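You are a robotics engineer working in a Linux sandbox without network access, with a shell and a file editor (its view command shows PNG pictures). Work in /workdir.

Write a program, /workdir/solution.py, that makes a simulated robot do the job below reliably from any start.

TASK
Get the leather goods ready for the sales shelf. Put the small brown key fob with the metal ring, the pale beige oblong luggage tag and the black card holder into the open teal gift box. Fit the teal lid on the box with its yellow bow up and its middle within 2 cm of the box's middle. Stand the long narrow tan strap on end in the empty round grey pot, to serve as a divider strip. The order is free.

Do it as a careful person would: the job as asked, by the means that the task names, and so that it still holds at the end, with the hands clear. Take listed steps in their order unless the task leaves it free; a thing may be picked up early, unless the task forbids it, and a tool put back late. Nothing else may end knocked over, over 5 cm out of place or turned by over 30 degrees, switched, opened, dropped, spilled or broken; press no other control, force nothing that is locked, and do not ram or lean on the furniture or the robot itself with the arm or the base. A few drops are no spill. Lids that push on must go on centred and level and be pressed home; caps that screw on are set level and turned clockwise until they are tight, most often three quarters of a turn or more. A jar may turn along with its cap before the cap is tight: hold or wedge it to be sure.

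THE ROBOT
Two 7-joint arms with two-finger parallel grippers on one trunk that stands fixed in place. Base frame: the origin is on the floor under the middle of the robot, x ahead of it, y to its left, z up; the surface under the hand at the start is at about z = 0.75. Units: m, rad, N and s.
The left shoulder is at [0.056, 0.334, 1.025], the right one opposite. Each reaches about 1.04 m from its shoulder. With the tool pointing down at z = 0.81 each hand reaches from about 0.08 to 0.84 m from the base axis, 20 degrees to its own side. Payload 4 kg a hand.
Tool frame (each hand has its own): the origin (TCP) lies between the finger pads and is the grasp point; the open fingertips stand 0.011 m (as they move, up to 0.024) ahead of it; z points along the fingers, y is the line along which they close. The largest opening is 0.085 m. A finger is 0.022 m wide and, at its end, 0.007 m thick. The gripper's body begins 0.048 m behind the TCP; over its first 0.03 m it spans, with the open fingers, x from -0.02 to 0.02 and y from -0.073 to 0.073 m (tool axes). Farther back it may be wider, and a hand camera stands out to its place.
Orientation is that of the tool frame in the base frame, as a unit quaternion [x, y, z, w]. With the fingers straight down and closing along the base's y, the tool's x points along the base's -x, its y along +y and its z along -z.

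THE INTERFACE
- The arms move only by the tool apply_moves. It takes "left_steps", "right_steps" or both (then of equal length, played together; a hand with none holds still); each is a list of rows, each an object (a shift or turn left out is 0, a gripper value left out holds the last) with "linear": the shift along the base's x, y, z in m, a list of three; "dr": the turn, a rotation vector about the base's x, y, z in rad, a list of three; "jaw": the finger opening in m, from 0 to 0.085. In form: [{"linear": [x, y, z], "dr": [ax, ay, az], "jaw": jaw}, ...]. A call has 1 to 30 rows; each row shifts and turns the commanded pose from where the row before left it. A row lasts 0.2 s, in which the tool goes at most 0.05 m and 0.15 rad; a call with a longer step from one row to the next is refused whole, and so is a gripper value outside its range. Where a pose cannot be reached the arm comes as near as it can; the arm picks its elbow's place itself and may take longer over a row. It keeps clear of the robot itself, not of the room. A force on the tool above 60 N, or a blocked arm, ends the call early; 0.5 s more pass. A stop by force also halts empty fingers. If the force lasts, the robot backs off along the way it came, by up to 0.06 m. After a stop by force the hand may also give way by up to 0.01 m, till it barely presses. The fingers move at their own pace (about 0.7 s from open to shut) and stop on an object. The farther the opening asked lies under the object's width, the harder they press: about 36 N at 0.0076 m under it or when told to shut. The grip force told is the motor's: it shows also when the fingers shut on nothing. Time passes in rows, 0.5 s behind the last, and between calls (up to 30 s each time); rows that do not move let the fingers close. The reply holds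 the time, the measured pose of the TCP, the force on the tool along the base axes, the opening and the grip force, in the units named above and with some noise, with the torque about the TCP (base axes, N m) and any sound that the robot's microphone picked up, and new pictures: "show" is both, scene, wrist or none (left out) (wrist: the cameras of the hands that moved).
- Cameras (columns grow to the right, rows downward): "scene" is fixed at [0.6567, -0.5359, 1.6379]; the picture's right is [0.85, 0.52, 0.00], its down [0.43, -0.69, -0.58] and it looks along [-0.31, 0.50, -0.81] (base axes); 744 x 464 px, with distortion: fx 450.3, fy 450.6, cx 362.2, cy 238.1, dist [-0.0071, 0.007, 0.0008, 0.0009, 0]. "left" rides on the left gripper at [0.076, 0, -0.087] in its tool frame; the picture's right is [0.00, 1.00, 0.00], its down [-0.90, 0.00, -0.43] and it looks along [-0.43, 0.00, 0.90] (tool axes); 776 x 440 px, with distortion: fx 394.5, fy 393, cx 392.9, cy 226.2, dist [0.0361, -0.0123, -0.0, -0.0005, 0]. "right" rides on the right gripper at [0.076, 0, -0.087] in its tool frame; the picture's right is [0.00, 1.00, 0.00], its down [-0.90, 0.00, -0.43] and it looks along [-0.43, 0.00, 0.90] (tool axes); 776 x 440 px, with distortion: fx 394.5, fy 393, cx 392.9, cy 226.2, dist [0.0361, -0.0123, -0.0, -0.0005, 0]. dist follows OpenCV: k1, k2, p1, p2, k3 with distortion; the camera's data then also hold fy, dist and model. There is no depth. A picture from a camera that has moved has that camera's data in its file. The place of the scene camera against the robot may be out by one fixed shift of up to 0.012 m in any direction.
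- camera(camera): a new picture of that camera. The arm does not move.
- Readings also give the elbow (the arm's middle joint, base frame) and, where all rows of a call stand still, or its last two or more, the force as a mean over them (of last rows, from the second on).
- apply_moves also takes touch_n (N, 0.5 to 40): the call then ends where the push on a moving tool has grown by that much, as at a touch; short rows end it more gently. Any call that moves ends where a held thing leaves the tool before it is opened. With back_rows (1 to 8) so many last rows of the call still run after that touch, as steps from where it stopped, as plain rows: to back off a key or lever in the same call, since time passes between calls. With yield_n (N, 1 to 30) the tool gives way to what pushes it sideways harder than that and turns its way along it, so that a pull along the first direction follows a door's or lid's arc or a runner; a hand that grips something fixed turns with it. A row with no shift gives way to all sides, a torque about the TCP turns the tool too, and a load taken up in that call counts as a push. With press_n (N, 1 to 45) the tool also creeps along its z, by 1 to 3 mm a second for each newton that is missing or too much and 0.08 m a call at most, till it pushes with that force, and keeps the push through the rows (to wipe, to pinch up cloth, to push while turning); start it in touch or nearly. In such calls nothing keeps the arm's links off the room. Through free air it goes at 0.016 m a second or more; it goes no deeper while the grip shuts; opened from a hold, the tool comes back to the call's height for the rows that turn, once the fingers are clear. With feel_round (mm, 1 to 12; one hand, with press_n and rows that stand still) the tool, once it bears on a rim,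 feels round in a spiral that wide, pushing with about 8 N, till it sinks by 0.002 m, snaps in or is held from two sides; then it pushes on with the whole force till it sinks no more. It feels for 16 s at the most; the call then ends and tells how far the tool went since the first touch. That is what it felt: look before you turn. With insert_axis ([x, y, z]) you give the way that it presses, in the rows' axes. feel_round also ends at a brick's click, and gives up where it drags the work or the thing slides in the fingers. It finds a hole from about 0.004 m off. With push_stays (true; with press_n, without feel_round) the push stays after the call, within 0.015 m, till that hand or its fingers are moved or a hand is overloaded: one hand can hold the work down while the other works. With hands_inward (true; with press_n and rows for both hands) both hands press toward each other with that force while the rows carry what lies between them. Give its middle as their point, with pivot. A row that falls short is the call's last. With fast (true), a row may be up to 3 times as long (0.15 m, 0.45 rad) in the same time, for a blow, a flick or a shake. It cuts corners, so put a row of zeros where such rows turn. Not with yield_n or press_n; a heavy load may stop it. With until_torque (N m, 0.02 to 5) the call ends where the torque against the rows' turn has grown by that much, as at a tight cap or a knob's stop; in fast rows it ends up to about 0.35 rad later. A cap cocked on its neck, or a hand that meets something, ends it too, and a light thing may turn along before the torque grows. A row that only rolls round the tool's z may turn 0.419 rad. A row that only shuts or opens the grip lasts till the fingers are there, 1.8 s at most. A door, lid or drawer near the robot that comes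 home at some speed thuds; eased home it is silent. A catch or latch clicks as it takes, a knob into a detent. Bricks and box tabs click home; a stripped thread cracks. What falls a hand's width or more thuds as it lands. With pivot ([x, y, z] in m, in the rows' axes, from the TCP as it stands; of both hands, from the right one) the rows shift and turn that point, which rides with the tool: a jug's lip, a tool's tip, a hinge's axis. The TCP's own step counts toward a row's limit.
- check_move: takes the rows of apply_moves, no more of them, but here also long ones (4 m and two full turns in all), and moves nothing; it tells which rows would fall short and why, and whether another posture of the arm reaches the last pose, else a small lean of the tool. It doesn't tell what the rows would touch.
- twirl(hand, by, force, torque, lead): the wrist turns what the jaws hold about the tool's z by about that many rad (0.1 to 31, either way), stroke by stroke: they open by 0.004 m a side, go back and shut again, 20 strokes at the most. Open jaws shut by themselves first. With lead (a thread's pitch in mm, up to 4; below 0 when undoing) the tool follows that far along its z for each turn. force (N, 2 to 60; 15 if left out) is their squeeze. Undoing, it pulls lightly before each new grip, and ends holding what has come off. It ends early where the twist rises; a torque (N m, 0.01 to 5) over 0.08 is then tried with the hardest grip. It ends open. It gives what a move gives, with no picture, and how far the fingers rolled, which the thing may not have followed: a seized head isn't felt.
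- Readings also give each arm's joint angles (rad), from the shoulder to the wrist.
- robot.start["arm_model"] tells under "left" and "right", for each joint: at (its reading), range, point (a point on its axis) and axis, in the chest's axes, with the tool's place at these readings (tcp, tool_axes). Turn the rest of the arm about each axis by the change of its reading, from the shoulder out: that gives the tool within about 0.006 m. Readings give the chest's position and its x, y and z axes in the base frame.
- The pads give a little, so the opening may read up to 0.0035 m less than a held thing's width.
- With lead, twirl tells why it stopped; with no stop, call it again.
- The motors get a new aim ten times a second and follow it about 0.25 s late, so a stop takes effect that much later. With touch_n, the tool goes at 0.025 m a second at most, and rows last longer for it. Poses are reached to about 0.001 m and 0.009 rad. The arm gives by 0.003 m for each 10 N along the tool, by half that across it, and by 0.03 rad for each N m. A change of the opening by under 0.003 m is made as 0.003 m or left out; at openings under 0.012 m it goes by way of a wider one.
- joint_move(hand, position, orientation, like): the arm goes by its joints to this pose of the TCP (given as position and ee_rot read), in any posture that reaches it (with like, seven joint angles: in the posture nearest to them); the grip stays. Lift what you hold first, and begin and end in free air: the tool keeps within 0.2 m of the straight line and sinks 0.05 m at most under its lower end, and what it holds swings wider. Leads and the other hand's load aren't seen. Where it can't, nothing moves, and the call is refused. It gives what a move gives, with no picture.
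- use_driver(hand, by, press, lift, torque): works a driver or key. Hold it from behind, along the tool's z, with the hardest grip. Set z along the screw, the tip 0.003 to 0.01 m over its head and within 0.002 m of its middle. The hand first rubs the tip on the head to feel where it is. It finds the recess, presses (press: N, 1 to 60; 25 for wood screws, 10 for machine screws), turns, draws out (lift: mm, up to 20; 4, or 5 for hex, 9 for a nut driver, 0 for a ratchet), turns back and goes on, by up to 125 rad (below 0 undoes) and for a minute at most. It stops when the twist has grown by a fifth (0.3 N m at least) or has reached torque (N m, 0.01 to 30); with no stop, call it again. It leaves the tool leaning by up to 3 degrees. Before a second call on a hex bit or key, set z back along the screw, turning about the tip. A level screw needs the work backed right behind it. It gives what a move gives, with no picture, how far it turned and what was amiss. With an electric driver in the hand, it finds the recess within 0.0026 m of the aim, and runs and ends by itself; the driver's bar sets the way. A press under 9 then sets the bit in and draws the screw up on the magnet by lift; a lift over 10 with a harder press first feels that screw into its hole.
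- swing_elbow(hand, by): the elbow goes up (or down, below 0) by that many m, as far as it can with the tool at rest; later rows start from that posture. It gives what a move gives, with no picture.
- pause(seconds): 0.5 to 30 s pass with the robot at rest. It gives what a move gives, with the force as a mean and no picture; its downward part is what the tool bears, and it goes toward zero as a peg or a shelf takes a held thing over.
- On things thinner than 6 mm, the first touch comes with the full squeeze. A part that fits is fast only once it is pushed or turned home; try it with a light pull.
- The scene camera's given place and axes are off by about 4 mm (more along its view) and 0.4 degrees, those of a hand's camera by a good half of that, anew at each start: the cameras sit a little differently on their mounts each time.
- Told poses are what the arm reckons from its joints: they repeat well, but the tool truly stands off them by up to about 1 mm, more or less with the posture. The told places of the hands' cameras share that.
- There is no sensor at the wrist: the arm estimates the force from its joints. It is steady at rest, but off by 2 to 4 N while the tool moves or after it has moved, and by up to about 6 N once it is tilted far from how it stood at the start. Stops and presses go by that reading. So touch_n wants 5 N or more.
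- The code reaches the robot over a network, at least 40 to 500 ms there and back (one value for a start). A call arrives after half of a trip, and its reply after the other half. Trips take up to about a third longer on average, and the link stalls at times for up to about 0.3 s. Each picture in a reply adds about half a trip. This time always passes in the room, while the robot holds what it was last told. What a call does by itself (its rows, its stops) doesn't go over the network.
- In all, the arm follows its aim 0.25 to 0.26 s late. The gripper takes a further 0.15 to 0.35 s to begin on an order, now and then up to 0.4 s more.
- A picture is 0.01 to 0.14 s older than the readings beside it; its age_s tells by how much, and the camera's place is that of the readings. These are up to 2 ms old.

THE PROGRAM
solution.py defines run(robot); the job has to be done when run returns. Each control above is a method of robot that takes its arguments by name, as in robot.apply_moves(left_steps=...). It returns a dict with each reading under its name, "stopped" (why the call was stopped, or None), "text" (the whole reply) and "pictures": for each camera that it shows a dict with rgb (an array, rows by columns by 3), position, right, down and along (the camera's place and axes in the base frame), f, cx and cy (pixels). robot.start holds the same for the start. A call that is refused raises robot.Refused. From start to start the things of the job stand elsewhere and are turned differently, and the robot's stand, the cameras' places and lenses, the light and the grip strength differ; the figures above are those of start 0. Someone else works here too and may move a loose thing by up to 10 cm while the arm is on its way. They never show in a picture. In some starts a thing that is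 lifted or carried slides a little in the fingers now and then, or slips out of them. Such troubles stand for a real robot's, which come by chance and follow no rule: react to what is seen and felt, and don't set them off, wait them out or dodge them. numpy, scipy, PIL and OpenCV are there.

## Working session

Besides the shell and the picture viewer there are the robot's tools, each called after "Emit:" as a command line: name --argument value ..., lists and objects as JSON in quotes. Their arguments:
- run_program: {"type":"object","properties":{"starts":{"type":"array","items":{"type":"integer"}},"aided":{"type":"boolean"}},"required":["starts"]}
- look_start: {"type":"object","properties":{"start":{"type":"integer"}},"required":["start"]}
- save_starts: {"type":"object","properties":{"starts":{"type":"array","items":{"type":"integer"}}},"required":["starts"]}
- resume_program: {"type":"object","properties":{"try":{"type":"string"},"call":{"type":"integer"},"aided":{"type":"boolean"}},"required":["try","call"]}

Start 0 reads:
t: 0.0
left_position: [0.3974, 0.2321, 1.1459]
left_ee_rot: [-0.001, 1.0, 0.0, 0.001]
left_force: [0.0, 0.0, 0.0]
left_wrist_torque: [0.0, 0.0, 0.0]
left_gripper_width: 0.0851
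left_grasp_force: 0.1
left_joint angles: [-0.735, 0.443, -1.588, 1.419, 0.45, 1.714, 2.354]
left_elbow: [0.1822, 0.4559, 1.4082]
right_position: [0.429, -0.165, 1.1076]
right_ee_rot: [-0.001, 1.0, 0.0, 0.0]
right_force: [0.0, 0.0, 0.0]
right_wrist_torque: [0.0, 0.0, 0.0]
right_gripper_width: 0.0851
right_grasp_force: 0.1
right_joint angles: [-0.061, 0.276, -0.653, 1.396, 0.166, 1.524, 2.56]
right_elbow: [0.1701, -0.3431, 1.4311]
chest position: [-0.0, 0.0001, 1.0247]
chest axes: [[1.0, 0.0004, 0.0], [-0.0004, 1.0, 0.0], [0.0, 0.0, 1.0]]
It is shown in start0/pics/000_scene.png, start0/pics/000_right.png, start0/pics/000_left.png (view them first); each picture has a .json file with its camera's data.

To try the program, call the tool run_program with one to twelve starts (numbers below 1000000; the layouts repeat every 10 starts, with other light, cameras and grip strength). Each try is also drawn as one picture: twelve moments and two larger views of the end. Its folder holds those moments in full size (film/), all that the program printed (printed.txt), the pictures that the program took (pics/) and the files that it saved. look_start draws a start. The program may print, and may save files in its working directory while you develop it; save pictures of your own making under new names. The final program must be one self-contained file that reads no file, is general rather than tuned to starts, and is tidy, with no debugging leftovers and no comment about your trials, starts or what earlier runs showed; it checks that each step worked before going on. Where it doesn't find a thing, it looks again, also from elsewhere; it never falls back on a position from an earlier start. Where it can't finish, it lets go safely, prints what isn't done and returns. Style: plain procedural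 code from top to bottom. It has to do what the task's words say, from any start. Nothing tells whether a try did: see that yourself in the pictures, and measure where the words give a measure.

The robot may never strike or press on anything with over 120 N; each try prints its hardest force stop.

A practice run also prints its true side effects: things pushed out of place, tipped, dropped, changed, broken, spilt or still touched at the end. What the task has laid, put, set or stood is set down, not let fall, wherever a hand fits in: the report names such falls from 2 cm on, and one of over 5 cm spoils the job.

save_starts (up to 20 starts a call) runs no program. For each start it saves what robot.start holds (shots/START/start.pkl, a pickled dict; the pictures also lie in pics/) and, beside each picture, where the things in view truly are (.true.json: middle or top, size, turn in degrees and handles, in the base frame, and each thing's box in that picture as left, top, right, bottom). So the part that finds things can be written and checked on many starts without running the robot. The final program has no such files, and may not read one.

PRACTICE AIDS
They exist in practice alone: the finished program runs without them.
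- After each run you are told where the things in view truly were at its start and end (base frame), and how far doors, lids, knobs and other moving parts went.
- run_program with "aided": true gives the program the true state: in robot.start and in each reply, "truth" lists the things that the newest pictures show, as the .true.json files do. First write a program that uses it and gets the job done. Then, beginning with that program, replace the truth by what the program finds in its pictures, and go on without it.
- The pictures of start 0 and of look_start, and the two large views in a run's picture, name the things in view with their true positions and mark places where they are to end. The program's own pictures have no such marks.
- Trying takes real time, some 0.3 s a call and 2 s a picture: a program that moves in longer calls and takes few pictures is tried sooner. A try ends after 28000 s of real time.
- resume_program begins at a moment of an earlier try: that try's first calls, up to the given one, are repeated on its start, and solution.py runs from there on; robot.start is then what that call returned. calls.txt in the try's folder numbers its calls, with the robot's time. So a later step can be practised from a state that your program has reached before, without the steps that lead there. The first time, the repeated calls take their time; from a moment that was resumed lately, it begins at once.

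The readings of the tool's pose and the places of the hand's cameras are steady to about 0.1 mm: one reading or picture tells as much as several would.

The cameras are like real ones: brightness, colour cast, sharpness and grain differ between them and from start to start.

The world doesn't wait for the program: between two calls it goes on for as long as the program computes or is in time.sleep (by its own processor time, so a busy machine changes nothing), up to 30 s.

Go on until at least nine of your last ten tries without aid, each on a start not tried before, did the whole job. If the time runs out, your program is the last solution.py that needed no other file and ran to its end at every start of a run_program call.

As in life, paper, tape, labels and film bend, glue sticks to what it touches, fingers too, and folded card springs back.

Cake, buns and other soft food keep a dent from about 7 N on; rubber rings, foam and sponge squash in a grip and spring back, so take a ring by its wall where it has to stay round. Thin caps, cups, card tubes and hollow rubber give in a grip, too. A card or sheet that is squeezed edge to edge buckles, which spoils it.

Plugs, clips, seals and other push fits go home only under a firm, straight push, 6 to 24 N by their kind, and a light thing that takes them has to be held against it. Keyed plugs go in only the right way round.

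```bash
cd /workdir; ls -laR . | head -50; cat start0/pics/*.json; nproc; python3 -c "import sys; print(sys.version)"; pip list 2>/dev/null
```

```text
.:
total 16
drwxr-xr-x  4 agent agent 4096 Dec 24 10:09 .
drwxr-xr-x 22 root  root  4096 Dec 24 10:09 ..
drwxr-xr-x  2 agent agent 4096 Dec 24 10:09 pics
drwxr-xr-x  3 agent agent 4096 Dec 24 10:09 start0

./pics:
total 8
drwxr-xr-x 2 agent agent 4096 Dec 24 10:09 .
drwxr-xr-x 4 agent agent 4096 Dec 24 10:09 ..

./start0:
total 12
drwxr-xr-x 3 agent agent 4096 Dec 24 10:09 .
drwxr-xr-x 4 agent agent 4096 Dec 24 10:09 ..
drwxr-xr-x 2 agent agent 4096 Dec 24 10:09 pics

./start0/pics:
total 1460
drwxr-xr-x 2 agent agent   4096 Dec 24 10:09 .
drwxr-xr-x 3 agent agent   4096 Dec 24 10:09 ..
-rw-r--r-- 1 agent agent    272 Jan  1  1970 000_left.json
-rw-r--r-- 1 agent agent 458419 Jan  1  1970 000_left.png
-rw-r--r-- 1 agent agent    274 Jan  1  1970 000_right.json
-rw-r--r-- 1 agent agent 519718 Jan  1  1970 000_right.png
-rw-r--r-- 1 agent agent    275 Jan  1  1970 000_scene.json
-rw-r--r-- 1 agent agent 495240 Jan  1  1970 000_scene.png
{"position": [0.3223, 0.2318, 1.2324], "right": [-0.0021, 1.0, -0.0004], "down": [0.9011, 0.002, 0.4337], "along": [0.4337, 0.0006, -0.9011], "f": 394.5, "cx": 392.9, "cy": 226.2, "fy": 393.0, "dist": [0.0361, -0.0123, -0.0, -0.0005, 0], "model": "radial", "age_s": 0.043}{"position": [0.3537, -0.1656, 1.1943], "right": [-0.0027, 1.0, -0.0006], "down": [0.9018, 0.0026, 0.4323], "along": [0.4323, 0.0007, -0.9018], "f": 394.5, "cx": 392.9, "cy": 226.2, "fy": 393.0, "dist": [0.0361, -0.0123, -0.0, -0.0005, 0], "model": "radial", "age_s": 0.046}{"position": [0.6567, -0.5359, 1.6379], "right": [0.8518, 0.5239, 0.0], "down": [0.4253, -0.6915, -0.5839], "along": [-0.3059, 0.4973, -0.8118], "f": 450.3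, "cx": 362.2, "cy": 238.1, "fy": 450.6, "dist": [-0.0071, 0.007, 0.0008, 0.0009, 0], "model": "radial", "age_s": 0.021}2
3.13.15 (main, Aug  5 2026, 12:25:43) [GCC 15.3.0]
```

View /workdir/start0/pics/000_scene.png

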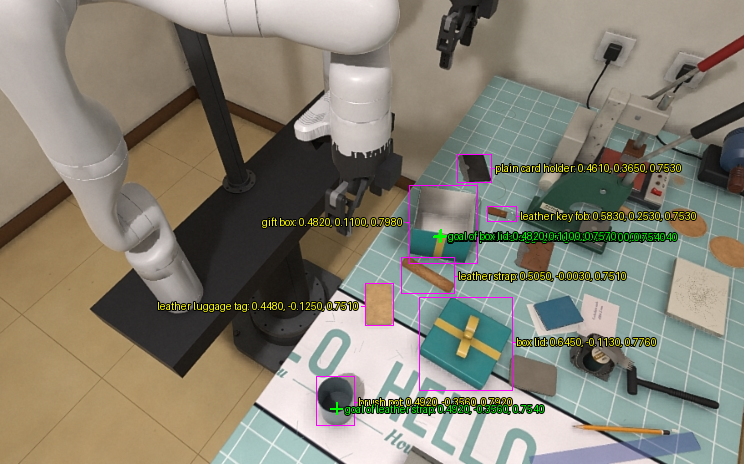

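View /workdir/start0/pics/000_right.png

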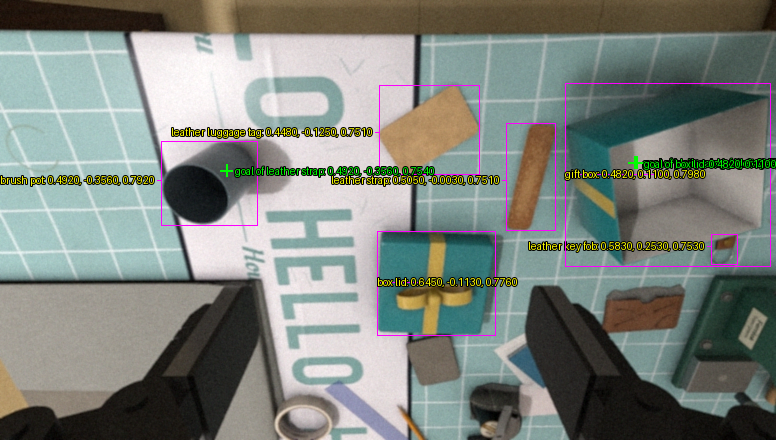

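View /workdir/start0/pics/000_left.png

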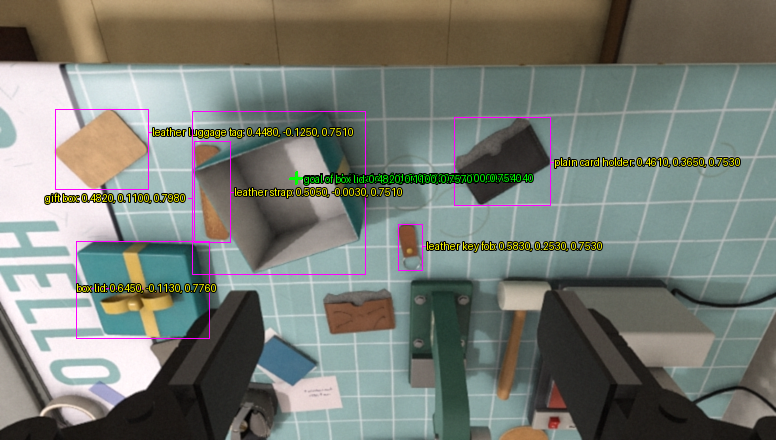

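Emit:
save_starts --starts '[0,1,2,3,4,5,6,7,8,9,10,11,12,13,14,15,16,17,18,19]'

```text
shots/0: start.pkl, pics/000_scene.true.json, pics/000_right.true.json, pics/000_left.true.json
shots/1: start.pkl, pics/000_scene.true.json, pics/000_right.true.json, pics/000_left.true.json
shots/2: start.pkl, pics/000_scene.true.json, pics/000_right.true.json, pics/000_left.true.json
shots/3: start.pkl, pics/000_scene.true.json, pics/000_right.true.json, pics/000_left.true.json
shots/4: start.pkl, pics/000_scene.true.json, pics/000_right.true.json, pics/000_left.true.json
shots/5: start.pkl, pics/000_scene.true.json, pics/000_right.true.json, pics/000_left.true.json
shots/6: start.pkl, pics/000_scene.true.json, pics/000_right.true.json, pics/000_left.true.json
shots/7: start.pkl, pics/000_scene.true.json, pics/000_right.true.json, pics/000_left.true.json
shots/8: start.pkl, pics/000_scene.true.json, pics/000_right.true.json, pics/000_left.true.json
shots/9: start.pkl, pics/000_scene.true.json, pics/000_right.true.json, pics/000_left.true.json
shots/10: start.pkl, pics/000_scene.true.json, pics/000_right.true.json, pics/000_left.true.json
shots/11: start.pkl, pics/000_scene.true.json, pics/000_right.true.json, pics/000_left.true.json
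shots/12: start.pkl, pics/000_scene.true.json, pics/000_right.true.json, pics/000_left.true.json
shots/13: start.pkl, pics/000_scene.true.json, pics/000_right.true.json, pics/000_left.true.json
shots/14: start.pkl, pics/000_scene.true.json, pics/000_right.true.json, pics/000_left.true.json
shots/15: start.pkl, pics/000_scene.true.json, pics/000_right.true.json, pics/000_left.true.json
shots/16: start.pkl, pics/000_scene.true.json, pics/000_right.true.json, pics/000_left.true.json
shots/17: start.pkl, pics/000_scene.true.json, pics/000_right.true.json, pics/000_left.true.json
shots/18: start.pkl, pics/000_scene.true.json, pics/000_right.true.json, pics/000_left.true.json
shots/19: start.pkl, pics/000_scene.true.json, pics/000_right.true.json, pics/000_left.true.json
```

```bash
cd /workdir; ls -R shots/0; cat shots/0/pics/*.true.json; python3 -c "
import pickle
s=pickle.load(open('shots/0/start.pkl','rb'))
for k,v in s.items():
    if k=='pictures':
        for c,p in v.items(): print(c,{a:(b if a!='rgb' else b.shape) for a,b in p.items()})
    else: print(k,v)
import numpy, scipy, cv2, PIL
print(numpy.__version__, scipy.__version__, cv2.__version__, PIL.__version__)
"; python3 -c "import matplotlib" ; python3 -c "import sklearn"; python3 -c "import mujoco"; free -g
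```

```text
shots/0:
pics
start.pkl

shots/0/pics:
000_left.json
000_left.png
000_left.true.json
000_right.json
000_right.png
000_right.true.json
000_scene.json
000_scene.png
000_scene.true.json
{"time_s": 0.0, "things": [{"name": "leather key fob", "centre": [0.583, 0.253, 0.753], "size": [0.073, 0.027, 0.007], "yaw": -170.0, "tilt": 0, "foot_top_z": [0.75, 0.757], "box": [398, 224, 422, 270]}, {"name": "gift box", "top": [0.482, 0.11, 0.754], "size": [0.124, 0.124], "yaw": -161.0}, {"name": "leather luggage tag", "centre": [0.448, -0.125, 0.751], "size": [0.06, 0.1, 0.003], "yaw": 32.0, "tilt": 0, "foot_top_z": [0.75, 0.753], "box": [55, 109, 148, 189]}, {"name": "plain card holder", "centre": [0.461, 0.365, 0.753], "size": [0.102, 0.075, 0.007], "yaw": 125.0, "tilt": 0, "foot_top_z": [0.75, 0.757], "box": [454, 117, 550, 205]}, {"name": "box lid", "centre": [0.645, -0.113, 0.776], "size": [0.139, 0.139, 0.052], "yaw": -92.0, "tilt": 0, "foot_top_z": [0.75, 0.802], "box": [76, 241, 209, 338]}, {"name": "gift box", "centre": [0.482, 0.11, 0.798], "size": [0.131, 0.131, 0.097], "yaw": -161.0, "tilt": 0, "foot_top_z": [0.75, 0.847], "box": [192, 111, 365, 274]}, {"name": "leather strap", "centre": [0.505, -0.003, 0.751], "size": [0.03, 0.13, 0.003], "yaw": 85.0, "tilt": 0, "foot_top_z": [0.75, 0.753], "box": [194, 141, 230, 242]}, {"name": "brush pot", "top": [0.492, -0.356, 0.754], "size": [0.044, 0.044], "yaw": -87.0}, {"name": "brush pot", "centre": [0.492, -0.356, 0.792], "size": [0.064, 0.064, 0.085], "yaw": -87.0, "tilt": 0, "foot_top_z": [0.75, 0.835]}]}{"time_s": 0.0, "things": [{"name": "leather key fob", "centre": [0.583, 0.253, 0.753], "size": [0.073, 0.027, 0.007], "yaw": -170.0, "tilt": 0, "foot_top_z": [0.75, 0.757], "box": [711, 234, 737, 264]}, {"name": "gift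 box", "top": [0.482, 0.11, 0.754], "size": [0.124, 0.124], "yaw": -161.0}, {"name": "leather luggage tag", "centre": [0.448, -0.125, 0.751], "size": [0.06, 0.1, 0.003], "yaw": 32.0, "tilt": 0, "foot_top_z": [0.75, 0.753], "box": [379, 85, 479, 174]}, {"name": "plain card holder", "centre": [0.461, 0.365, 0.753], "size": [0.102, 0.075, 0.007], "yaw": 125.0, "tilt": 0, "foot_top_z": [0.75, 0.757]}, {"name": "box lid", "centre": [0.645, -0.113, 0.776], "size": [0.139, 0.139, 0.052], "yaw": -92.0, "tilt": 0, "foot_top_z": [0.75, 0.802], "box": [377, 231, 495, 335]}, {"name": "gift box", "centre": [0.482, 0.11, 0.798], "size": [0.131, 0.131, 0.097], "yaw": -161.0, "tilt": 0, "foot_top_z": [0.75, 0.847], "box": [565, 83, 770, 266]}, {"name": "leather strap", "centre": [0.505, -0.003, 0.751], "size": [0.03, 0.13, 0.003], "yaw": 85.0, "tilt": 0, "foot_top_z": [0.75, 0.753], "box": [506, 123, 555, 230]}, {"name": "brush pot", "top": [0.492, -0.356, 0.754], "size": [0.044, 0.044], "yaw": -87.0}, {"name": "brush pot", "centre": [0.492, -0.356, 0.792], "size": [0.064, 0.064, 0.085], "yaw": -87.0, "tilt": 0, "foot_top_z": [0.75, 0.835], "box": [161, 141, 257, 225]}]}{"time_s": 0.0, "things": [{"name": "leather key fob", "centre": [0.583, 0.253, 0.753], "size": [0.073, 0.027, 0.007], "yaw": -170.0, "tilt": 0, "foot_top_z": [0.75, 0.757], "box": [487, 206, 516, 221]}, {"name": "gift box", "top": [0.482, 0.11, 0.754], "size": [0.124, 0.124], "yaw": -161.0}, {"name": "leather luggage tag", "centre": [0.448, -0.125, 0.751], "size": [0.06, 0.1, 0.003], "yaw": 32.0, "tilt": 0, "foot_top_z": [0.75, 0.753], "box": [365, 283, 393, 325]}, {"name": "plain card holder", "centre": [0.461, 0.365, 0.753], "size": [0.102, 0.075, 0.007], "yaw": 125.0, "tilt": 0, "foot_top_z": [0.75, 0.757], "box": [457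, 154, 491, 182]}, {"name": "box lid", "centre": [0.645, -0.113, 0.776], "size": [0.139, 0.139, 0.052], "yaw": -92.0, "tilt": 0, "foot_top_z": [0.75, 0.802], "box": [419, 297, 512, 390]}, {"name": "gift box", "centre": [0.482, 0.11, 0.798], "size": [0.131, 0.131, 0.097], "yaw": -161.0, "tilt": 0, "foot_top_z": [0.75, 0.847], "box": [409, 185, 477, 263]}, {"name": "leather strap", "centre": [0.505, -0.003, 0.751], "size": [0.03, 0.13, 0.003], "yaw": 85.0, "tilt": 0, "foot_top_z": [0.75, 0.753], "box": [401, 257, 454, 293]}, {"name": "brush pot", "top": [0.492, -0.356, 0.754], "size": [0.044, 0.044], "yaw": -87.0}, {"name": "brush pot", "centre": [0.492, -0.356, 0.792], "size": [0.064, 0.064, 0.085], "yaw": -87.0, "tilt": 0, "foot_top_z": [0.75, 0.835], "box": [316, 376, 354, 425]}]}stopped None
text t: 0.0
left_position: [0.3974, 0.2321, 1.1459]
left_ee_rot: [-0.001, 1.0, 0.0, 0.001]
left_force: [0.0, 0.0, 0.0]
left_wrist_torque: [0.0, 0.0, 0.0]
left_gripper_width: 0.0851
left_grasp_force: 0.1
left_joint angles: [-0.735, 0.443, -1.588, 1.419, 0.45, 1.714, 2.354]
left_elbow: [0.1822, 0.4559, 1.4082]
right_position: [0.429, -0.165, 1.1076]
right_ee_rot: [-0.001, 1.0, 0.0, 0.0]
right_force: [0.0, 0.0, 0.0]
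right_wrist_torque: [0.0, 0.0, 0.0]
right_gripper_width: 0.0851
right_grasp_force: 0.1
right_joint angles: [-0.061, 0.276, -0.653, 1.396, 0.166, 1.524, 2.56]
right_elbow: [0.1701, -0.3431, 1.4311]
chest position: [-0.0, 0.0001, 1.0247]
chest axes: [[1.0, 0.0004, 0.0], [-0.0004, 1.0, 0.0], [0.0, 0.0, 1.0]]
t 0.0
left_position [0.3974, 0.2321, 1.1459]
left_ee_rot [-0.001, 1.0, 0.0, 0.001]
left_force [0.0, 0.0, 0.0]
left_wrist_torque [0.0, 0.0, 0.0]
left_gripper_width 0.0851
left_grasp_force 0.1
left_joint angles [-0.735, 0.443, -1.588, 1.419, 0.45, 1.714, 2.354]
left_elbow [0.1822, 0.4559, 1.4082]
right_position [0.429, -0.165, 1.1076]
right_ee_rot [-0.001, 1.0, 0.0, 0.0]
right_force [0.0, 0.0, 0.0]
right_wrist_torque [0.0, 0.0, 0.0]
right_gripper_width 0.0851
right_grasp_force 0.1
right_joint angles [-0.061, 0.276, -0.653, 1.396, 0.166, 1.524, 2.56]
right_elbow [0.1701, -0.3431, 1.4311]
chest position [-0.0, 0.0001, 1.0247]
chest axes [[1.0, 0.0004, 0.0], [-0.0004, 1.0, 0.0], [0.0, 0.0, 1.0]]
scene {'position': array([ 0.6567, -0.5359,  1.6379]), 'right': array([0.8518, 0.5239, 0.    ]), 'down': array([ 0.4253, -0.6915, -0.5839]), 'along': array([-0.3059,  0.4973, -0.8118]), 'f': 450.3, 'cx': 362.2, 'cy': 238.1, 'fy': 450.6, 'dist': array([-0.0071,  0.007 ,  0.0008,  0.0009,  0.    ]), 'model': 'radial', 'age_s': 0.021, 'rgb': (464, 744, 3)}
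right {'position': array([ 0.3537, -0.1656,  1.1943]), 'right': array([-2.7e-03,  1.0e+00, -6.0e-04]), 'down': array([0.9018, 0.0026, 0.4323]), 'along': array([ 4.323e-01,  7.000e-04, -9.018e-01]), 'f': 394.5, 'cx': 392.9, 'cy': 226.2, 'fy': 393.0, 'dist': array([ 0.0361, -0.0123, -0.    , -0.0005,  0.    ]), 'model': 'radial', 'age_s': 0.046, 'rgb': (440, 776, 3)}
left {'position': array([0.3223, 0.2318, 1.2324]), 'right': array([-2.1e-03,  1.0e+00, -4.0e-04]), 'down': array([0.9011, 0.002 , 0.4337]), 'along': array([ 4.337e-01,  6.000e-04, -9.011e-01]), 'f': 394.5, 'cx': 392.9, 'cy': 226.2, 'fy': 393.0, 'dist': array([ 0.0361, -0.0123, -0.    , -0.0005,  0.    ]), 'model': 'radial', 'age_s': 0.043, 'rgb': (440, 776, 3)}
arm_model {'left': {'at': [-0.73443, 0.44384, -1.5886, 1.41965, 0.45012, 1.71391, 2.35393], 'range': [[-3.05433, 3.05433], [-2.19911, 2.19911], [-3.05433, 3.05433], [0.03491, 2.53073], [-3.05433, 3.05433], [-2.04204, 2.04204], [-3.05433, 3.05433]], 'point': [[0.06, 0.33, -0.1284], [0.0564, 0.334, 0.0], [0.1192, 0.3993, 0.19], [0.1819, 0.456, 0.3827], [0.3231, 0.3061, 0.4154], [0.397, 0.2318, 0.4306], [0.3972, 0.2317, 0.2631]], 'axis': [[0.0, 0.0, -1.0], [-0.6701, 0.7423, 0.0], [0.3187, 0.2877, 0.9031], [0.6822, 0.5919, -0.4293], [0.6986, -0.701, 0.1436], [0.7082, 0.706, 0.0014], [0.0017, 0.0003, -1.0]], 'slides': [False, False, False, False, False, False, False], 'tcp': [0.3974, 0.2317, 0.1211], 'tool_axes': [[-1.0, -0.0007, -0.0017], [-0.0007, 1.0, 0.0003], [0.0017, 0.0003, -1.0]]}, 'right': {'at': [-0.06091, 0.27559, -0.65345, 1.39714, 0.16616, 1.5242, 2.56092], 'range': [[-3.05433, 3.05433], [-2.19911, 2.19911], [-3.05433, 3.05433], [0.03491, 2.53073], [-3.05433, 3.05433], [-2.04204, 2.04204], [-3.05433, 3.05433]], 'point': [[0.06, -0.33, -0.1284], [0.0597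, -0.3354, 0.0], [0.1164, -0.3452, 0.2024], [0.1702, -0.3434, 0.4059], [0.3407, -0.2237, 0.3973], [0.429, -0.1654, 0.3924], [0.4289, -0.1652, 0.2249]], 'axis': [[0.0, 0.0, 1.0], [0.0609, 0.9981, 0.0], [-0.2717, 0.0166, -0.9623], [-0.5355, 0.8282, 0.1655], [-0.8346, -0.549, 0.0465], [-0.5495, 0.8355, 0.0003], [0.0001, -0.0002, 1.0]], 'slides': [False, False, False, False, False, False, False], 'tcp': [0.4289, -0.1652, 0.0829], 'tool_axes': [[-1.0, -0.0012, 0.0001], [-0.0012, 1.0, 0.0002], [-0.0001, 0.0002, -1.0]]}}
2.3.5 1.16.1 4.12.0 12.3.0
               total        used        free      shared  buff/cache   available
Mem:               3           0           3           0           0           3
Swap:              0           0           0Traceback (most recent call last):
  File "<string>", line 1, in <module>
    import matplotlib
ModuleNotFoundError: No module named 'matplotlib'
Traceback (most recent call last):
  File "<string>", line 1, in <module>
    import sklearn
ModuleNotFoundError: No module named 'sklearn'
```

```bash
cd /workdir; mkdir -p dev view; cat > dev/common.py <<'E'
import pickle, json, numpy as np, cv2
from PIL import Image
def load(s):
    return pickle.load(open(f'/workdir/shots/{s}/start.pkl','rb'))
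def truth(s):
    T={}
    for c in ['scene','left','right']:
        for t in json.load(open(f'/workdir/shots/{s}/pics/000_{c}.true.json'))['things']:
            k=t['name']+('_top' if 'top' in t else '')
            T.setdefault(k,t)
    return T
def save(name,im):
    Image.fromarray(np.ascontiguousarray(im)).save(f'/workdir/view/{name}.png')
def grid(ims,n):
    h=max(i.shape[0] for i in ims); w=max(i.shape[1] for i in ims)
    rows=(len(ims)+n-1)//n
    out=np.zeros((rows*h,n*w,3),np.uint8)
    for k,i in enumerate(ims):
        if i.ndim==2: i=np.dstack([i]*3)
        out[k//n*h:k//n*h+i.shape[0],k%n*w:k%n*w+i.shape[1]]=i
    return out
E
cd dev; python3 -c "
from common import *
for s in range(20):
    st=load(s); T=truth(s)
    print('---',s, st['left_position'], st['right_position'], st['chest position'], st['pictures']['scene']['position'], st['pictures']['left']['f'],st['pictures']['left']['rgb'].shape,st['pictures']['scene']['rgb'].shape)
    if s<12:
      for k,t in sorted(T.items()):
        print('  ',k,t.get('centre',t.get('top')),t['size'],t['yaw'],t.get('foot_top_z'))
for a in range(0,10,4):
    save(f'st{a}',grid([load(s)['pictures'][c]['rgb'] for s in range(a,min(a+4,10)) for c in ['scene','right','left']],3))
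"
```

```text
--- 0 [0.3974, 0.2321, 1.1459] [0.429, -0.165, 1.1076] [-0.0, 0.0001, 1.0247] [ 0.6567 -0.5359  1.6379] 394.5 (440, 776, 3) (464, 744, 3)
   box lid [0.645, -0.113, 0.776] [0.139, 0.139, 0.052] -92.0 [0.75, 0.802]
   brush pot [0.492, -0.356, 0.792] [0.064, 0.064, 0.085] -87.0 [0.75, 0.835]
   brush pot_top [0.492, -0.356, 0.754] [0.044, 0.044] -87.0 None
   gift box [0.482, 0.11, 0.798] [0.131, 0.131, 0.097] -161.0 [0.75, 0.847]
   gift box_top [0.482, 0.11, 0.754] [0.124, 0.124] -161.0 None
   leather key fob [0.583, 0.253, 0.753] [0.073, 0.027, 0.007] -170.0 [0.75, 0.757]
   leather luggage tag [0.448, -0.125, 0.751] [0.06, 0.1, 0.003] 32.0 [0.75, 0.753]
   leather strap [0.505, -0.003, 0.751] [0.03, 0.13, 0.003] 85.0 [0.75, 0.753]
   plain card holder [0.461, 0.365, 0.753] [0.102, 0.075, 0.007] 125.0 [0.75, 0.757]
--- 1 [0.4125, 0.2037, 1.1538] [0.4394, -0.1361, 1.1196] [0.0002, 0.0, 1.0248] [ 1.1092 -0.0881  1.4402] 394.5 (440, 776, 3) (464, 744, 3)
   box lid [0.548, -0.129, 0.776] [0.139, 0.139, 0.052] -10.0 [0.75, 0.802]
   brush pot [0.442, -0.331, 0.792] [0.064, 0.064, 0.085] -12.0 [0.75, 0.835]
   brush pot_top [0.442, -0.331, 0.754] [0.044, 0.044] -12.0 None
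   gift box [0.52, 0.077, 0.798] [0.131, 0.131, 0.097] 3.0 [0.75, 0.847]
   gift box_top [0.52, 0.077, 0.754] [0.124, 0.124] 3.0 None
   leather key fob [0.391, 0.277, 0.753] [0.073, 0.027, 0.007] 133.0 [0.75, 0.757]
   leather luggage tag [0.503, -0.256, 0.751] [0.06, 0.1, 0.003] -151.0 [0.75, 0.753]
   leather strap [0.381, -0.004, 0.751] [0.03, 0.13, 0.003] -54.0 [0.75, 0.753]
   plain card holder [0.352, 0.38, 0.753] [0.102, 0.075, 0.007] 3.0 [0.75, 0.757]Traceback (most recent call last):
  File "<string>", line 8, in <module>
    print('  ',k,t.get('centre',t.get('top')),t['size'],t['yaw'],t.get('foot_top_z'))
                                              ~^^^^^^^^
KeyError: 'size'
```

```bash
cd /workdir/dev; python3 -c "
from common import *
for s in range(20):
    st=load(s); T=truth(s)
    print('---',s, st['left_position'], st['right_position'], st['chest position'], st['pictures']['scene']['position'], st['pictures']['left']['f'],st['pictures']['left']['rgb'].shape,st['pictures']['scene']['rgb'].shape)
    if s<12:
      for k,t in sorted(T.items()):
        if 'top' in t: continue
        print('  ',k,t.get('centre',t.get('top')),t.get('size'),t.get('yaw'),t.get('foot_top_z'), '' if 'size' in t else t)
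for a in range(0,10,3):
    save(f'st{a}',grid([load(s)['pictures'][c]['rgb'] for s in range(a,min(a+3,10)) for c in ['scene','right','left']],3))
"
```

```text
--- 0 [0.3974, 0.2321, 1.1459] [0.429, -0.165, 1.1076] [-0.0, 0.0001, 1.0247] [ 0.6567 -0.5359  1.6379] 394.5 (440, 776, 3) (464, 744, 3)
   box lid [0.645, -0.113, 0.776] [0.139, 0.139, 0.052] -92.0 [0.75, 0.802] 
   brush pot [0.492, -0.356, 0.792] [0.064, 0.064, 0.085] -87.0 [0.75, 0.835] 
   gift box [0.482, 0.11, 0.798] [0.131, 0.131, 0.097] -161.0 [0.75, 0.847] 
   leather key fob [0.583, 0.253, 0.753] [0.073, 0.027, 0.007] -170.0 [0.75, 0.757] 
   leather luggage tag [0.448, -0.125, 0.751] [0.06, 0.1, 0.003] 32.0 [0.75, 0.753] 
   leather strap [0.505, -0.003, 0.751] [0.03, 0.13, 0.003] 85.0 [0.75, 0.753] 
   plain card holder [0.461, 0.365, 0.753] [0.102, 0.075, 0.007] 125.0 [0.75, 0.757] 
--- 1 [0.4125, 0.2037, 1.1538] [0.4394, -0.1361, 1.1196] [0.0002, 0.0, 1.0248] [ 1.1092 -0.0881  1.4402] 394.5 (440, 776, 3) (464, 744, 3)
   box lid [0.548, -0.129, 0.776] [0.139, 0.139, 0.052] -10.0 [0.75, 0.802] 
   brush pot [0.442, -0.331, 0.792] [0.064, 0.064, 0.085] -12.0 [0.75, 0.835] 
   gift box [0.52, 0.077, 0.798] [0.131, 0.131, 0.097] 3.0 [0.75, 0.847] 
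   leather key fob [0.391, 0.277, 0.753] [0.073, 0.027, 0.007] 133.0 [0.75, 0.757] 
   leather luggage tag [0.503, -0.256, 0.751] [0.06, 0.1, 0.003] -151.0 [0.75, 0.753] 
   leather strap [0.381, -0.004, 0.751] [0.03, 0.13, 0.003] -54.0 [0.75, 0.753] 
   plain card holder [0.352, 0.38, 0.753] [0.102, 0.075, 0.007] 3.0 [0.75, 0.757] 
   rivet press lever [0.778, 0.334, 1.039] None None None {'name': 'rivet press lever', 'centre': [0.778, 0.334, 1.039], 'handles': [[0.816, 0.334, 1.109]], 'moves': 'turns', 'axis': [0.0, 1.0, 0.0], 'pivot': [0.71, 0.334, 0.91], 'now': -0.0, 'shut_open': [0.0, 55.0], 'box': [712, 355, 750, 392]}
   rivet press ram [0.74, 0.3, 0.895] None None None {'name': 'rivet press ram', 'centre': [0.74, 0.3, 0.895], 'moves': 'slides', 'axis': [0.0, 0.0, -1.0], 'now': -0.0, 'shut_open': [0.0, 0.026], 'box': [654, 356, 721, 466]}
--- 2 [0.4307, 0.1606, 1.0906] [0.4235, -0.1803, 1.0969] [-0.0001, -0.0002, 1.0248] [0.818  0.4169 1.6318] 394.5 (440, 776, 3) (464, 744, 3)
   box lid [0.612, -0.141, 0.776] [0.139, 0.139, 0.052] 179.0 [0.75, 0.802] 
   brown cat holder [0.694, 0.18, 0.753] [0.102, 0.075, 0.007] 96.0 [0.75, 0.757] 
   brown nose [0.701, 0.181, 0.755] [0.009, 0.008, 0.001] 96.0 [0.754, 0.755] 
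   brown whisker [0.688, 0.204, 0.756] [0.026, 0.005, 0.003] -62.0 [0.754, 0.758] 
   brush pot [0.457, -0.386, 0.792] [0.064, 0.064, 0.085] -147.0 [0.75, 0.835] 
   crooked brown whisker [0.709, 0.209, 0.756] [0.026, 0.005, 0.003] 144.0 [0.754, 0.758] 
   gift box [0.59, 0.1, 0.798] [0.131, 0.131, 0.097] 90.0 [0.75, 0.847] 
   leather key fob [0.387, 0.355, 0.753] [0.073, 0.027, 0.007] 179.0 [0.75, 0.757] 
   leather luggage tag [0.434, -0.137, 0.751] [0.06, 0.1, 0.003] -45.0 [0.75, 0.753] 
   leather strap [0.402, 0.027, 0.751] [0.03, 0.13, 0.003] -10.0 [0.75, 0.753] 
   plain card holder [0.523, 0.244, 0.753] [0.102, 0.075, 0.007] -88.0 [0.75, 0.757] 
   rivet press lever [0.828, 0.334, 1.039] None None None {'name': 'rivet press lever', 'centre': [0.828, 0.334, 1.039], 'handles': [[0.866, 0.334, 1.109]], 'moves': 'turns', 'axis': [0.0, 1.0, 0.0], 'pivot': [0.76, 0.334, 0.91], 'now': -0.0, 'shut_open': [0.0, 55.0]}
   rivet press ram [0.79, 0.3, 0.895] None None None {'name': 'rivet press ram', 'centre': [0.79, 0.3, 0.895], 'moves': 'slides', 'axis': [0.0, 0.0, -1.0], 'now': -0.0, 'shut_open': [0.0, 0.026]}
--- 3 [0.3836, 0.2538, 1.1307] [0.365, -0.0915, 1.135] [-0.0002, -0.0, 1.0247] [1.2095 0.1255 1.4499] 394.5 (440, 776, 3) (464, 744, 3)
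   box lid [0.452, -0.074, 0.776] [0.139, 0.139, 0.052] 14.0 [0.75, 0.802] 
   gift box [0.54, 0.15, 0.798] [0.131, 0.131, 0.097] 90.0 [0.75, 0.847] 
   leather key fob [0.365, 0.418, 0.753] [0.073, 0.027, 0.007] 142.0 [0.75, 0.757] 
   leather luggage tag [0.372, -0.369, 0.751] [0.06, 0.1, 0.003] -63.0 [0.75, 0.753] 
   leather strap [0.348, -0.026, 0.751] [0.03, 0.13, 0.003] 158.0 [0.75, 0.753] 
   plain card holder [0.413, 0.268, 0.753] [0.102, 0.075, 0.007] 84.0 [0.75, 0.757] 
   rivet press lever [0.778, 0.384, 1.039] None None None {'name': 'rivet press lever', 'centre': [0.778, 0.384, 1.039], 'handles': [[0.816, 0.384, 1.109]], 'moves': 'turns', 'axis': [0.0, 1.0, 0.0], 'pivot': [0.71, 0.384, 0.91], 'now': -0.0, 'shut_open': [0.0, 55.0], 'box': [617, 271, 750, 383]}
   rivet press ram [0.74, 0.35, 0.895] None None None {'name': 'rivet press ram', 'centre': [0.74, 0.35, 0.895], 'moves': 'slides', 'axis': [0.0, 0.0, -1.0], 'now': -0.0, 'shut_open': [0.0, 0.026], 'box': [574, 342, 623, 447]}
--- 4 [0.4419, 0.1252, 1.1197] [0.3833, -0.2551, 1.1522] [0.0001, 0.0001, 1.025] [0.9132 0.3195 1.569 ] 394.5 (440, 776, 3) (464, 744, 3)
   box lid [0.507, -0.305, 0.776] [0.139, 0.139, 0.052] 4.0 [0.75, 0.802] 
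   brown cat holder [0.593, 0.13, 0.753] [0.102, 0.075, 0.007] 96.0 [0.75, 0.757] 
   brown nose [0.601, 0.131, 0.755] [0.009, 0.008, 0.001] 96.0 [0.754, 0.755] 
   brown whisker [0.588, 0.155, 0.756] [0.026, 0.005, 0.003] -62.0 [0.754, 0.758] 
   brush pot [0.377, -0.283, 0.792] [0.064, 0.064, 0.085] 0.0 [0.75, 0.835] 
   crooked brown whisker [0.609, 0.159, 0.756] [0.026, 0.005, 0.003] 144.0 [0.754, 0.758] 
   gift box [0.402, -0.028, 0.798] [0.131, 0.131, 0.097] 12.0 [0.75, 0.847] 
   leather key fob [0.429, 0.302, 0.753] [0.073, 0.027, 0.007] -93.0 [0.75, 0.757] 
   leather luggage tag [0.522, -0.145, 0.751] [0.06, 0.1, 0.003] -140.0 [0.75, 0.753] 
   leather strap [0.31, -0.159, 0.751] [0.03, 0.13, 0.003] 75.0 [0.75, 0.753] 
   plain card holder [0.351, 0.177, 0.753] [0.102, 0.075, 0.007] -163.0 [0.75, 0.757] 
   rivet press lever [0.728, 0.284, 1.039] None None None {'name': 'rivet press lever', 'centre': [0.728, 0.284, 1.039], 'handles': [[0.766, 0.284, 1.109]], 'moves': 'turns', 'axis': [0.0, 1.0, 0.0], 'pivot': [0.66, 0.284, 0.91], 'now': -0.0, 'shut_open': [0.0, 55.0]}
   rivet press ram [0.69, 0.25, 0.895] None None None {'name': 'rivet press ram', 'centre': [0.69, 0.25, 0.895], 'moves': 'slides', 'axis': [0.0, 0.0, -1.0], 'now': -0.0, 'shut_open': [0.0, 0.026]}
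--- 5 [0.4277, 0.1702, 1.1531] [0.4238, -0.1796, 1.0859] [0.0002, 0.0, 1.0248] [ 0.9593 -0.2785  1.6665] 394.5 (440, 776, 3) (464, 744, 3)
   box lid [0.433, -0.219, 0.776] [0.139, 0.139, 0.052] -154.0 [0.75, 0.802] 
   brush pot [0.537, -0.367, 0.792] [0.064, 0.064, 0.085] -84.0 [0.75, 0.835] 
   gift box [0.54, 0.1, 0.798] [0.131, 0.131, 0.097] 90.0 [0.75, 0.847] 
   leather key fob [0.528, 0.438, 0.753] [0.073, 0.027, 0.007] -65.0 [0.75, 0.757] 
   leather luggage tag [0.452, -0.377, 0.751] [0.06, 0.1, 0.003] -155.0 [0.75, 0.753] 
   leather strap [0.408, 0.155, 0.751] [0.03, 0.13, 0.003] 20.0 [0.75, 0.753] 
   plain card holder [0.431, 0.335, 0.753] [0.102, 0.075, 0.007] -86.0 [0.75, 0.757] 
   rivet press lever [0.778, 0.334, 1.039] None None None {'name': 'rivet press lever', 'centre': [0.778, 0.334, 1.039], 'handles': [[0.816, 0.334, 1.109]], 'moves': 'turns', 'axis': [0.0, 1.0, 0.0], 'pivot': [0.71, 0.334, 0.91], 'now': -0.0, 'shut_open': [0.0, 55.0], 'box': [628, 238, 750, 273]}
   rivet press ram [0.74, 0.3, 0.895] None None None {'name': 'rivet press ram', 'centre': [0.74, 0.3, 0.895], 'moves': 'slides', 'axis': [0.0, 0.0, -1.0], 'now': -0.0, 'shut_open': [0.0, 0.026], 'box': [604, 267, 654, 329]}
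--- 6 [0.4286, 0.1669, 1.1352] [0.4312, -0.1604, 1.1234] [-0.0, 0.0001, 1.0249] [0.7698 0.4975 1.6799] 394.5 (440, 776, 3) (464, 744, 3)
   box lid [0.53, -0.124, 0.776] [0.139, 0.139, 0.052] -174.0 [0.75, 0.802] 
   brown cat holder [0.643, 0.18, 0.753] [0.102, 0.075, 0.007] 96.0 [0.75, 0.757] 
   brown nose [0.651, 0.181, 0.755] [0.009, 0.008, 0.001] 96.0 [0.754, 0.755] 
   brown whisker [0.638, 0.205, 0.756] [0.026, 0.005, 0.003] -62.0 [0.754, 0.758] 
   crooked brown whisker [0.659, 0.209, 0.756] [0.026, 0.005, 0.003] 144.0 [0.754, 0.758] 
   gift box [0.54, 0.1, 0.798] [0.131, 0.131, 0.097] 90.0 [0.75, 0.847] 
   leather key fob [0.459, 0.438, 0.753] [0.073, 0.027, 0.007] 176.0 [0.75, 0.757] 
   leather luggage tag [0.424, -0.359, 0.751] [0.06, 0.1, 0.003] -116.0 [0.75, 0.753] 
   leather strap [0.368, -0.12, 0.751] [0.03, 0.13, 0.003] -81.0 [0.75, 0.753] 
   plain card holder [0.369, 0.162, 0.753] [0.102, 0.075, 0.007] 52.0 [0.75, 0.757] 
   rivet press lever [0.778, 0.334, 1.039] None None None {'name': 'rivet press lever', 'centre': [0.778, 0.334, 1.039], 'handles': [[0.816, 0.334, 1.109]], 'moves': 'turns', 'axis': [0.0, 1.0, 0.0], 'pivot': [0.71, 0.334, 0.91], 'now': -0.0, 'shut_open': [0.0, 55.0], 'box': [186, 429, 336, 479]}
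   rivet press ram [0.74, 0.3, 0.895] None None None {'name': 'rivet press ram', 'centre': [0.74, 0.3, 0.895], 'moves': 'slides', 'axis': [0.0, 0.0, -1.0], 'now': -0.0, 'shut_open': [0.0, 0.026], 'box': [278, 418, 301, 457]}
--- 7 [0.4372, 0.1441, 1.1432] [0.4712, -0.2714, 1.0945] [0.0001, 0.0001, 1.0248] [1.2572 0.1421 1.4802] 394.5 (440, 776, 3) (464, 744, 3)
   box lid [0.685, -0.242, 0.776] [0.139, 0.139, 0.052] 175.0 [0.75, 0.802] 
   brush pot [0.433, -0.318, 0.792] [0.064, 0.064, 0.085] -129.0 [0.75, 0.835] 
   gift box [0.59, 0.1, 0.798] [0.131, 0.131, 0.097] 90.0 [0.75, 0.847] 
   leather key fob [0.581, 0.233, 0.753] [0.073, 0.027, 0.007] -30.0 [0.75, 0.757] 
   leather luggage tag [0.576, -0.4, 0.751] [0.06, 0.1, 0.003] 101.0 [0.75, 0.753] 
   leather strap [0.435, -0.058, 0.751] [0.03, 0.13, 0.003] -10.0 [0.75, 0.753] 
   plain card holder [0.417, 0.386, 0.753] [0.102, 0.075, 0.007] 37.0 [0.75, 0.757] 
   rivet press lever [0.828, 0.334, 1.039] None None None {'name': 'rivet press lever', 'centre': [0.828, 0.334, 1.039], 'handles': [[0.866, 0.334, 1.109]], 'moves': 'turns', 'axis': [0.0, 1.0, 0.0], 'pivot': [0.76, 0.334, 0.91], 'now': -0.0, 'shut_open': [0.0, 55.0], 'box': [601, 330, 728, 433]}
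--- 8 [0.3529, 0.1311, 1.1612] [0.44, -0.1328, 1.129] [0.0001, -0.0, 1.0247] [0.8341 0.6245 1.47  ] 394.5 (440, 776, 3) (464, 744, 3)
   box lid [0.518, -0.011, 0.776] [0.139, 0.139, 0.052] -32.0 [0.75, 0.802] 
   brush pot [0.596, -0.218, 0.792] [0.064, 0.064, 0.085] 146.0 [0.75, 0.835] 
   gift box [0.328, 0.048, 0.798] [0.131, 0.131, 0.097] 16.0 [0.75, 0.847] 
   leather key fob [0.443, 0.379, 0.753] [0.073, 0.027, 0.007] 62.0 [0.75, 0.757] 
   leather luggage tag [0.483, -0.307, 0.751] [0.06, 0.1, 0.003] 66.0 [0.75, 0.753] 
   leather patch [0.687, -0.104, 0.756] [0.062, 0.088, 0.001] 105.0 [0.755, 0.756] 
   leather strap [0.322, -0.155, 0.751] [0.03, 0.13, 0.003] 80.0 [0.75, 0.753] 
   plain card holder [0.329, 0.264, 0.753] [0.102, 0.075, 0.007] 149.0 [0.75, 0.757] 
   rivet press lever [0.728, 0.334, 1.039] None None None {'name': 'rivet press lever', 'centre': [0.728, 0.334, 1.039], 'handles': [[0.766, 0.334, 1.109]], 'moves': 'turns', 'axis': [0.0, 1.0, 0.0], 'pivot': [0.66, 0.334, 0.91], 'now': -0.0, 'shut_open': [0.0, 55.0], 'box': [135, 338, 324, 443]}
--- 9 [0.4807, 0.2529, 1.0709] [0.4281, -0.1652, 1.0699] [-0.0001, -0.0001, 1.0247] [ 1.0006 -0.4182  1.4898] 394.5 (440, 776, 3) (464, 744, 3)
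   box lid [0.558, -0.055, 0.776] [0.139, 0.139, 0.052] -4.0 [0.75, 0.802] 
   brown cat holder [0.693, 0.23, 0.753] [0.102, 0.075, 0.007] 96.0 [0.75, 0.757] 
   brown nose [0.701, 0.231, 0.755] [0.009, 0.008, 0.001] 96.0 [0.754, 0.755] 
   brown whisker [0.688, 0.255, 0.756] [0.026, 0.005, 0.003] -62.0 [0.754, 0.758] 
   brush pot [0.597, -0.3, 0.792] [0.064, 0.064, 0.085] 61.0 [0.75, 0.835] 
   crooked brown whisker [0.709, 0.259, 0.756] [0.026, 0.005, 0.003] 144.0 [0.754, 0.758] 
   gift box [0.59, 0.15, 0.798] [0.131, 0.131, 0.097] 90.0 [0.75, 0.847] 
   leather key fob [0.393, 0.31, 0.753] [0.073, 0.027, 0.007] -132.0 [0.75, 0.757] 
   leather luggage tag [0.392, -0.376, 0.751] [0.06, 0.1, 0.003] 38.0 [0.75, 0.753] 
   leather strap [0.44, 0.071, 0.751] [0.03, 0.13, 0.003] 98.0 [0.75, 0.753] 
   plain card holder [0.41, 0.185, 0.753] [0.102, 0.075, 0.007] -54.0 [0.75, 0.757] 
   rivet press lever [0.828, 0.384, 1.039] None None None {'name': 'rivet press lever', 'centre': [0.828, 0.384, 1.039], 'handles': [[0.865, 0.384, 1.109]], 'moves': 'turns', 'axis': [0.0, 1.0, 0.0], 'pivot': [0.76, 0.384, 0.91], 'now': -0.0, 'shut_open': [0.0, 55.0], 'box': [679, 190, 750, 224]}
   rivet press ram [0.79, 0.35, 0.895] None None None {'name': 'rivet press ram', 'centre': [0.79, 0.35, 0.895], 'moves': 'slides', 'axis': [0.0, 0.0, -1.0], 'now': -0.0, 'shut_open': [0.0, 0.026], 'box': [656, 211, 710, 288]}
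--- 10 [0.4208, 0.1837, 1.1397] [0.364, -0.0946, 1.1489] [0.0, 0.0001, 1.0247] [1.4759 0.1325 1.6874] 394.5 (440, 776, 3) (464, 744, 3)
   box lid [0.645, -0.113, 0.776] [0.139, 0.139, 0.052] -92.0 [0.75, 0.802] 
   gift box [0.482, 0.11, 0.798] [0.131, 0.131, 0.097] -161.0 [0.75, 0.847] 
   leather key fob [0.583, 0.253, 0.753] [0.073, 0.027, 0.007] -170.0 [0.75, 0.757] 
   leather luggage tag [0.448, -0.125, 0.751] [0.06, 0.1, 0.003] 32.0 [0.75, 0.753] 
   leather strap [0.505, -0.003, 0.751] [0.03, 0.13, 0.003] 85.0 [0.75, 0.753] 
   plain card holder [0.461, 0.365, 0.753] [0.102, 0.075, 0.007] 125.0 [0.75, 0.757] 
   rivet press lever [0.828, 0.334, 1.039] None None None {'name': 'rivet press lever', 'centre': [0.828, 0.334, 1.039], 'handles': [[0.866, 0.334, 1.109]], 'moves': 'turns', 'axis': [0.0, 1.0, 0.0], 'pivot': [0.76, 0.334, 0.91], 'now': -0.0, 'shut_open': [0.0, 55.0], 'box': [534, 315, 597, 388]}
--- 11 [0.4199, 0.1881, 1.1412] [0.4176, -0.1938, 1.1303] [0.0, 0.0001, 1.0248] [ 1.0334 -0.2398  1.4878] 394.5 (440, 776, 3) (464, 744, 3)
   box lid [0.548, -0.129, 0.776] [0.139, 0.139, 0.052] -10.0 [0.75, 0.802] 
   brown whisker [0.638, 0.204, 0.756] [0.026, 0.005, 0.003] -62.0 [0.754, 0.758] 
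   brush pot [0.442, -0.331, 0.792] [0.064, 0.064, 0.085] -12.0 [0.75, 0.835] 
   gift box [0.52, 0.077, 0.798] [0.131, 0.131, 0.097] 3.0 [0.75, 0.847] 
   leather key fob [0.391, 0.277, 0.753] [0.073, 0.027, 0.007] 133.0 [0.75, 0.757] 
   leather luggage tag [0.503, -0.256, 0.751] [0.06, 0.1, 0.003] -151.0 [0.75, 0.753] 
   leather strap [0.381, -0.004, 0.751] [0.03, 0.13, 0.003] -54.0 [0.75, 0.753] 
   plain card holder [0.352, 0.38, 0.753] [0.102, 0.075, 0.007] 3.0 [0.75, 0.757] 
   rivet press lever [0.778, 0.334, 1.039] None None None {'name': 'rivet press lever', 'centre': [0.778, 0.334, 1.039], 'handles': [[0.816, 0.334, 1.109]], 'moves': 'turns', 'axis': [0.0, 1.0, 0.0], 'pivot': [0.71, 0.334, 0.91], 'now': -0.0, 'shut_open': [0.0, 55.0], 'box': [688, 293, 750, 314]}
   rivet press ram [0.74, 0.3, 0.895] None None None {'name': 'rivet press ram', 'centre': [0.74, 0.3, 0.895], 'moves': 'slides', 'axis': [0.0, 0.0, -1.0], 'now': -0.0, 'shut_open': [0.0, 0.026], 'box': [655, 301, 717, 390]}
--- 12 [0.4668, 0.279, 1.062] [0.3557, -0.1226, 1.1555] [-0.0001, -0.0, 1.0248] [ 1.3297 -0.0742  1.8038] 394.5 (440, 776, 3) (464, 744, 3)
--- 13 [0.4865, 0.2409, 1.0684] [0.4423, -0.1258, 1.1035] [-0.0001, 0.0001, 1.0247] [0.9604 0.5903 1.4637] 394.5 (440, 776, 3) (464, 744, 3)
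--- 14 [0.4472, 0.1073, 1.1071] [0.4047, -0.2191, 1.1111] [0.0001, -0.0, 1.0248] [ 0.7995 -0.3363  1.6703] 394.5 (440, 776, 3) (464, 744, 3)
--- 15 [0.4331, 0.1558, 1.0656] [0.4362, -0.1484, 1.142] [-0.0, 0.0001, 1.0247] [ 1.0251 -0.345   1.5724] 394.5 (440, 776, 3) (464, 744, 3)
--- 16 [0.4348, 0.1493, 1.064] [0.43, -0.1624, 1.0938] [-0.0, -0.0, 1.0248] [ 0.8196 -0.4062  1.6835] 394.5 (440, 776, 3) (464, 744, 3)
--- 17 [0.4166, 0.1952, 1.1202] [0.4228, -0.1804, 1.1469] [-0.0, 0.0001, 1.025] [ 1.2748 -0.1229  1.455 ] 394.5 (440, 776, 3) (464, 744, 3)
--- 18 [0.4176, 0.1912, 1.1421] [0.4283, -0.1678, 1.1029] [0.0, -0.0002, 1.0246] [1.0111 0.3353 1.5238] 394.5 (440, 776, 3) (464, 744, 3)
--- 19 [0.4204, 0.1876, 1.1336] [0.4399, -0.1339, 1.1188] [0.0001, 0.0002, 1.0248] [ 0.8969 -0.555   1.4835] 394.5 (440, 776, 3) (464, 744, 3)
```

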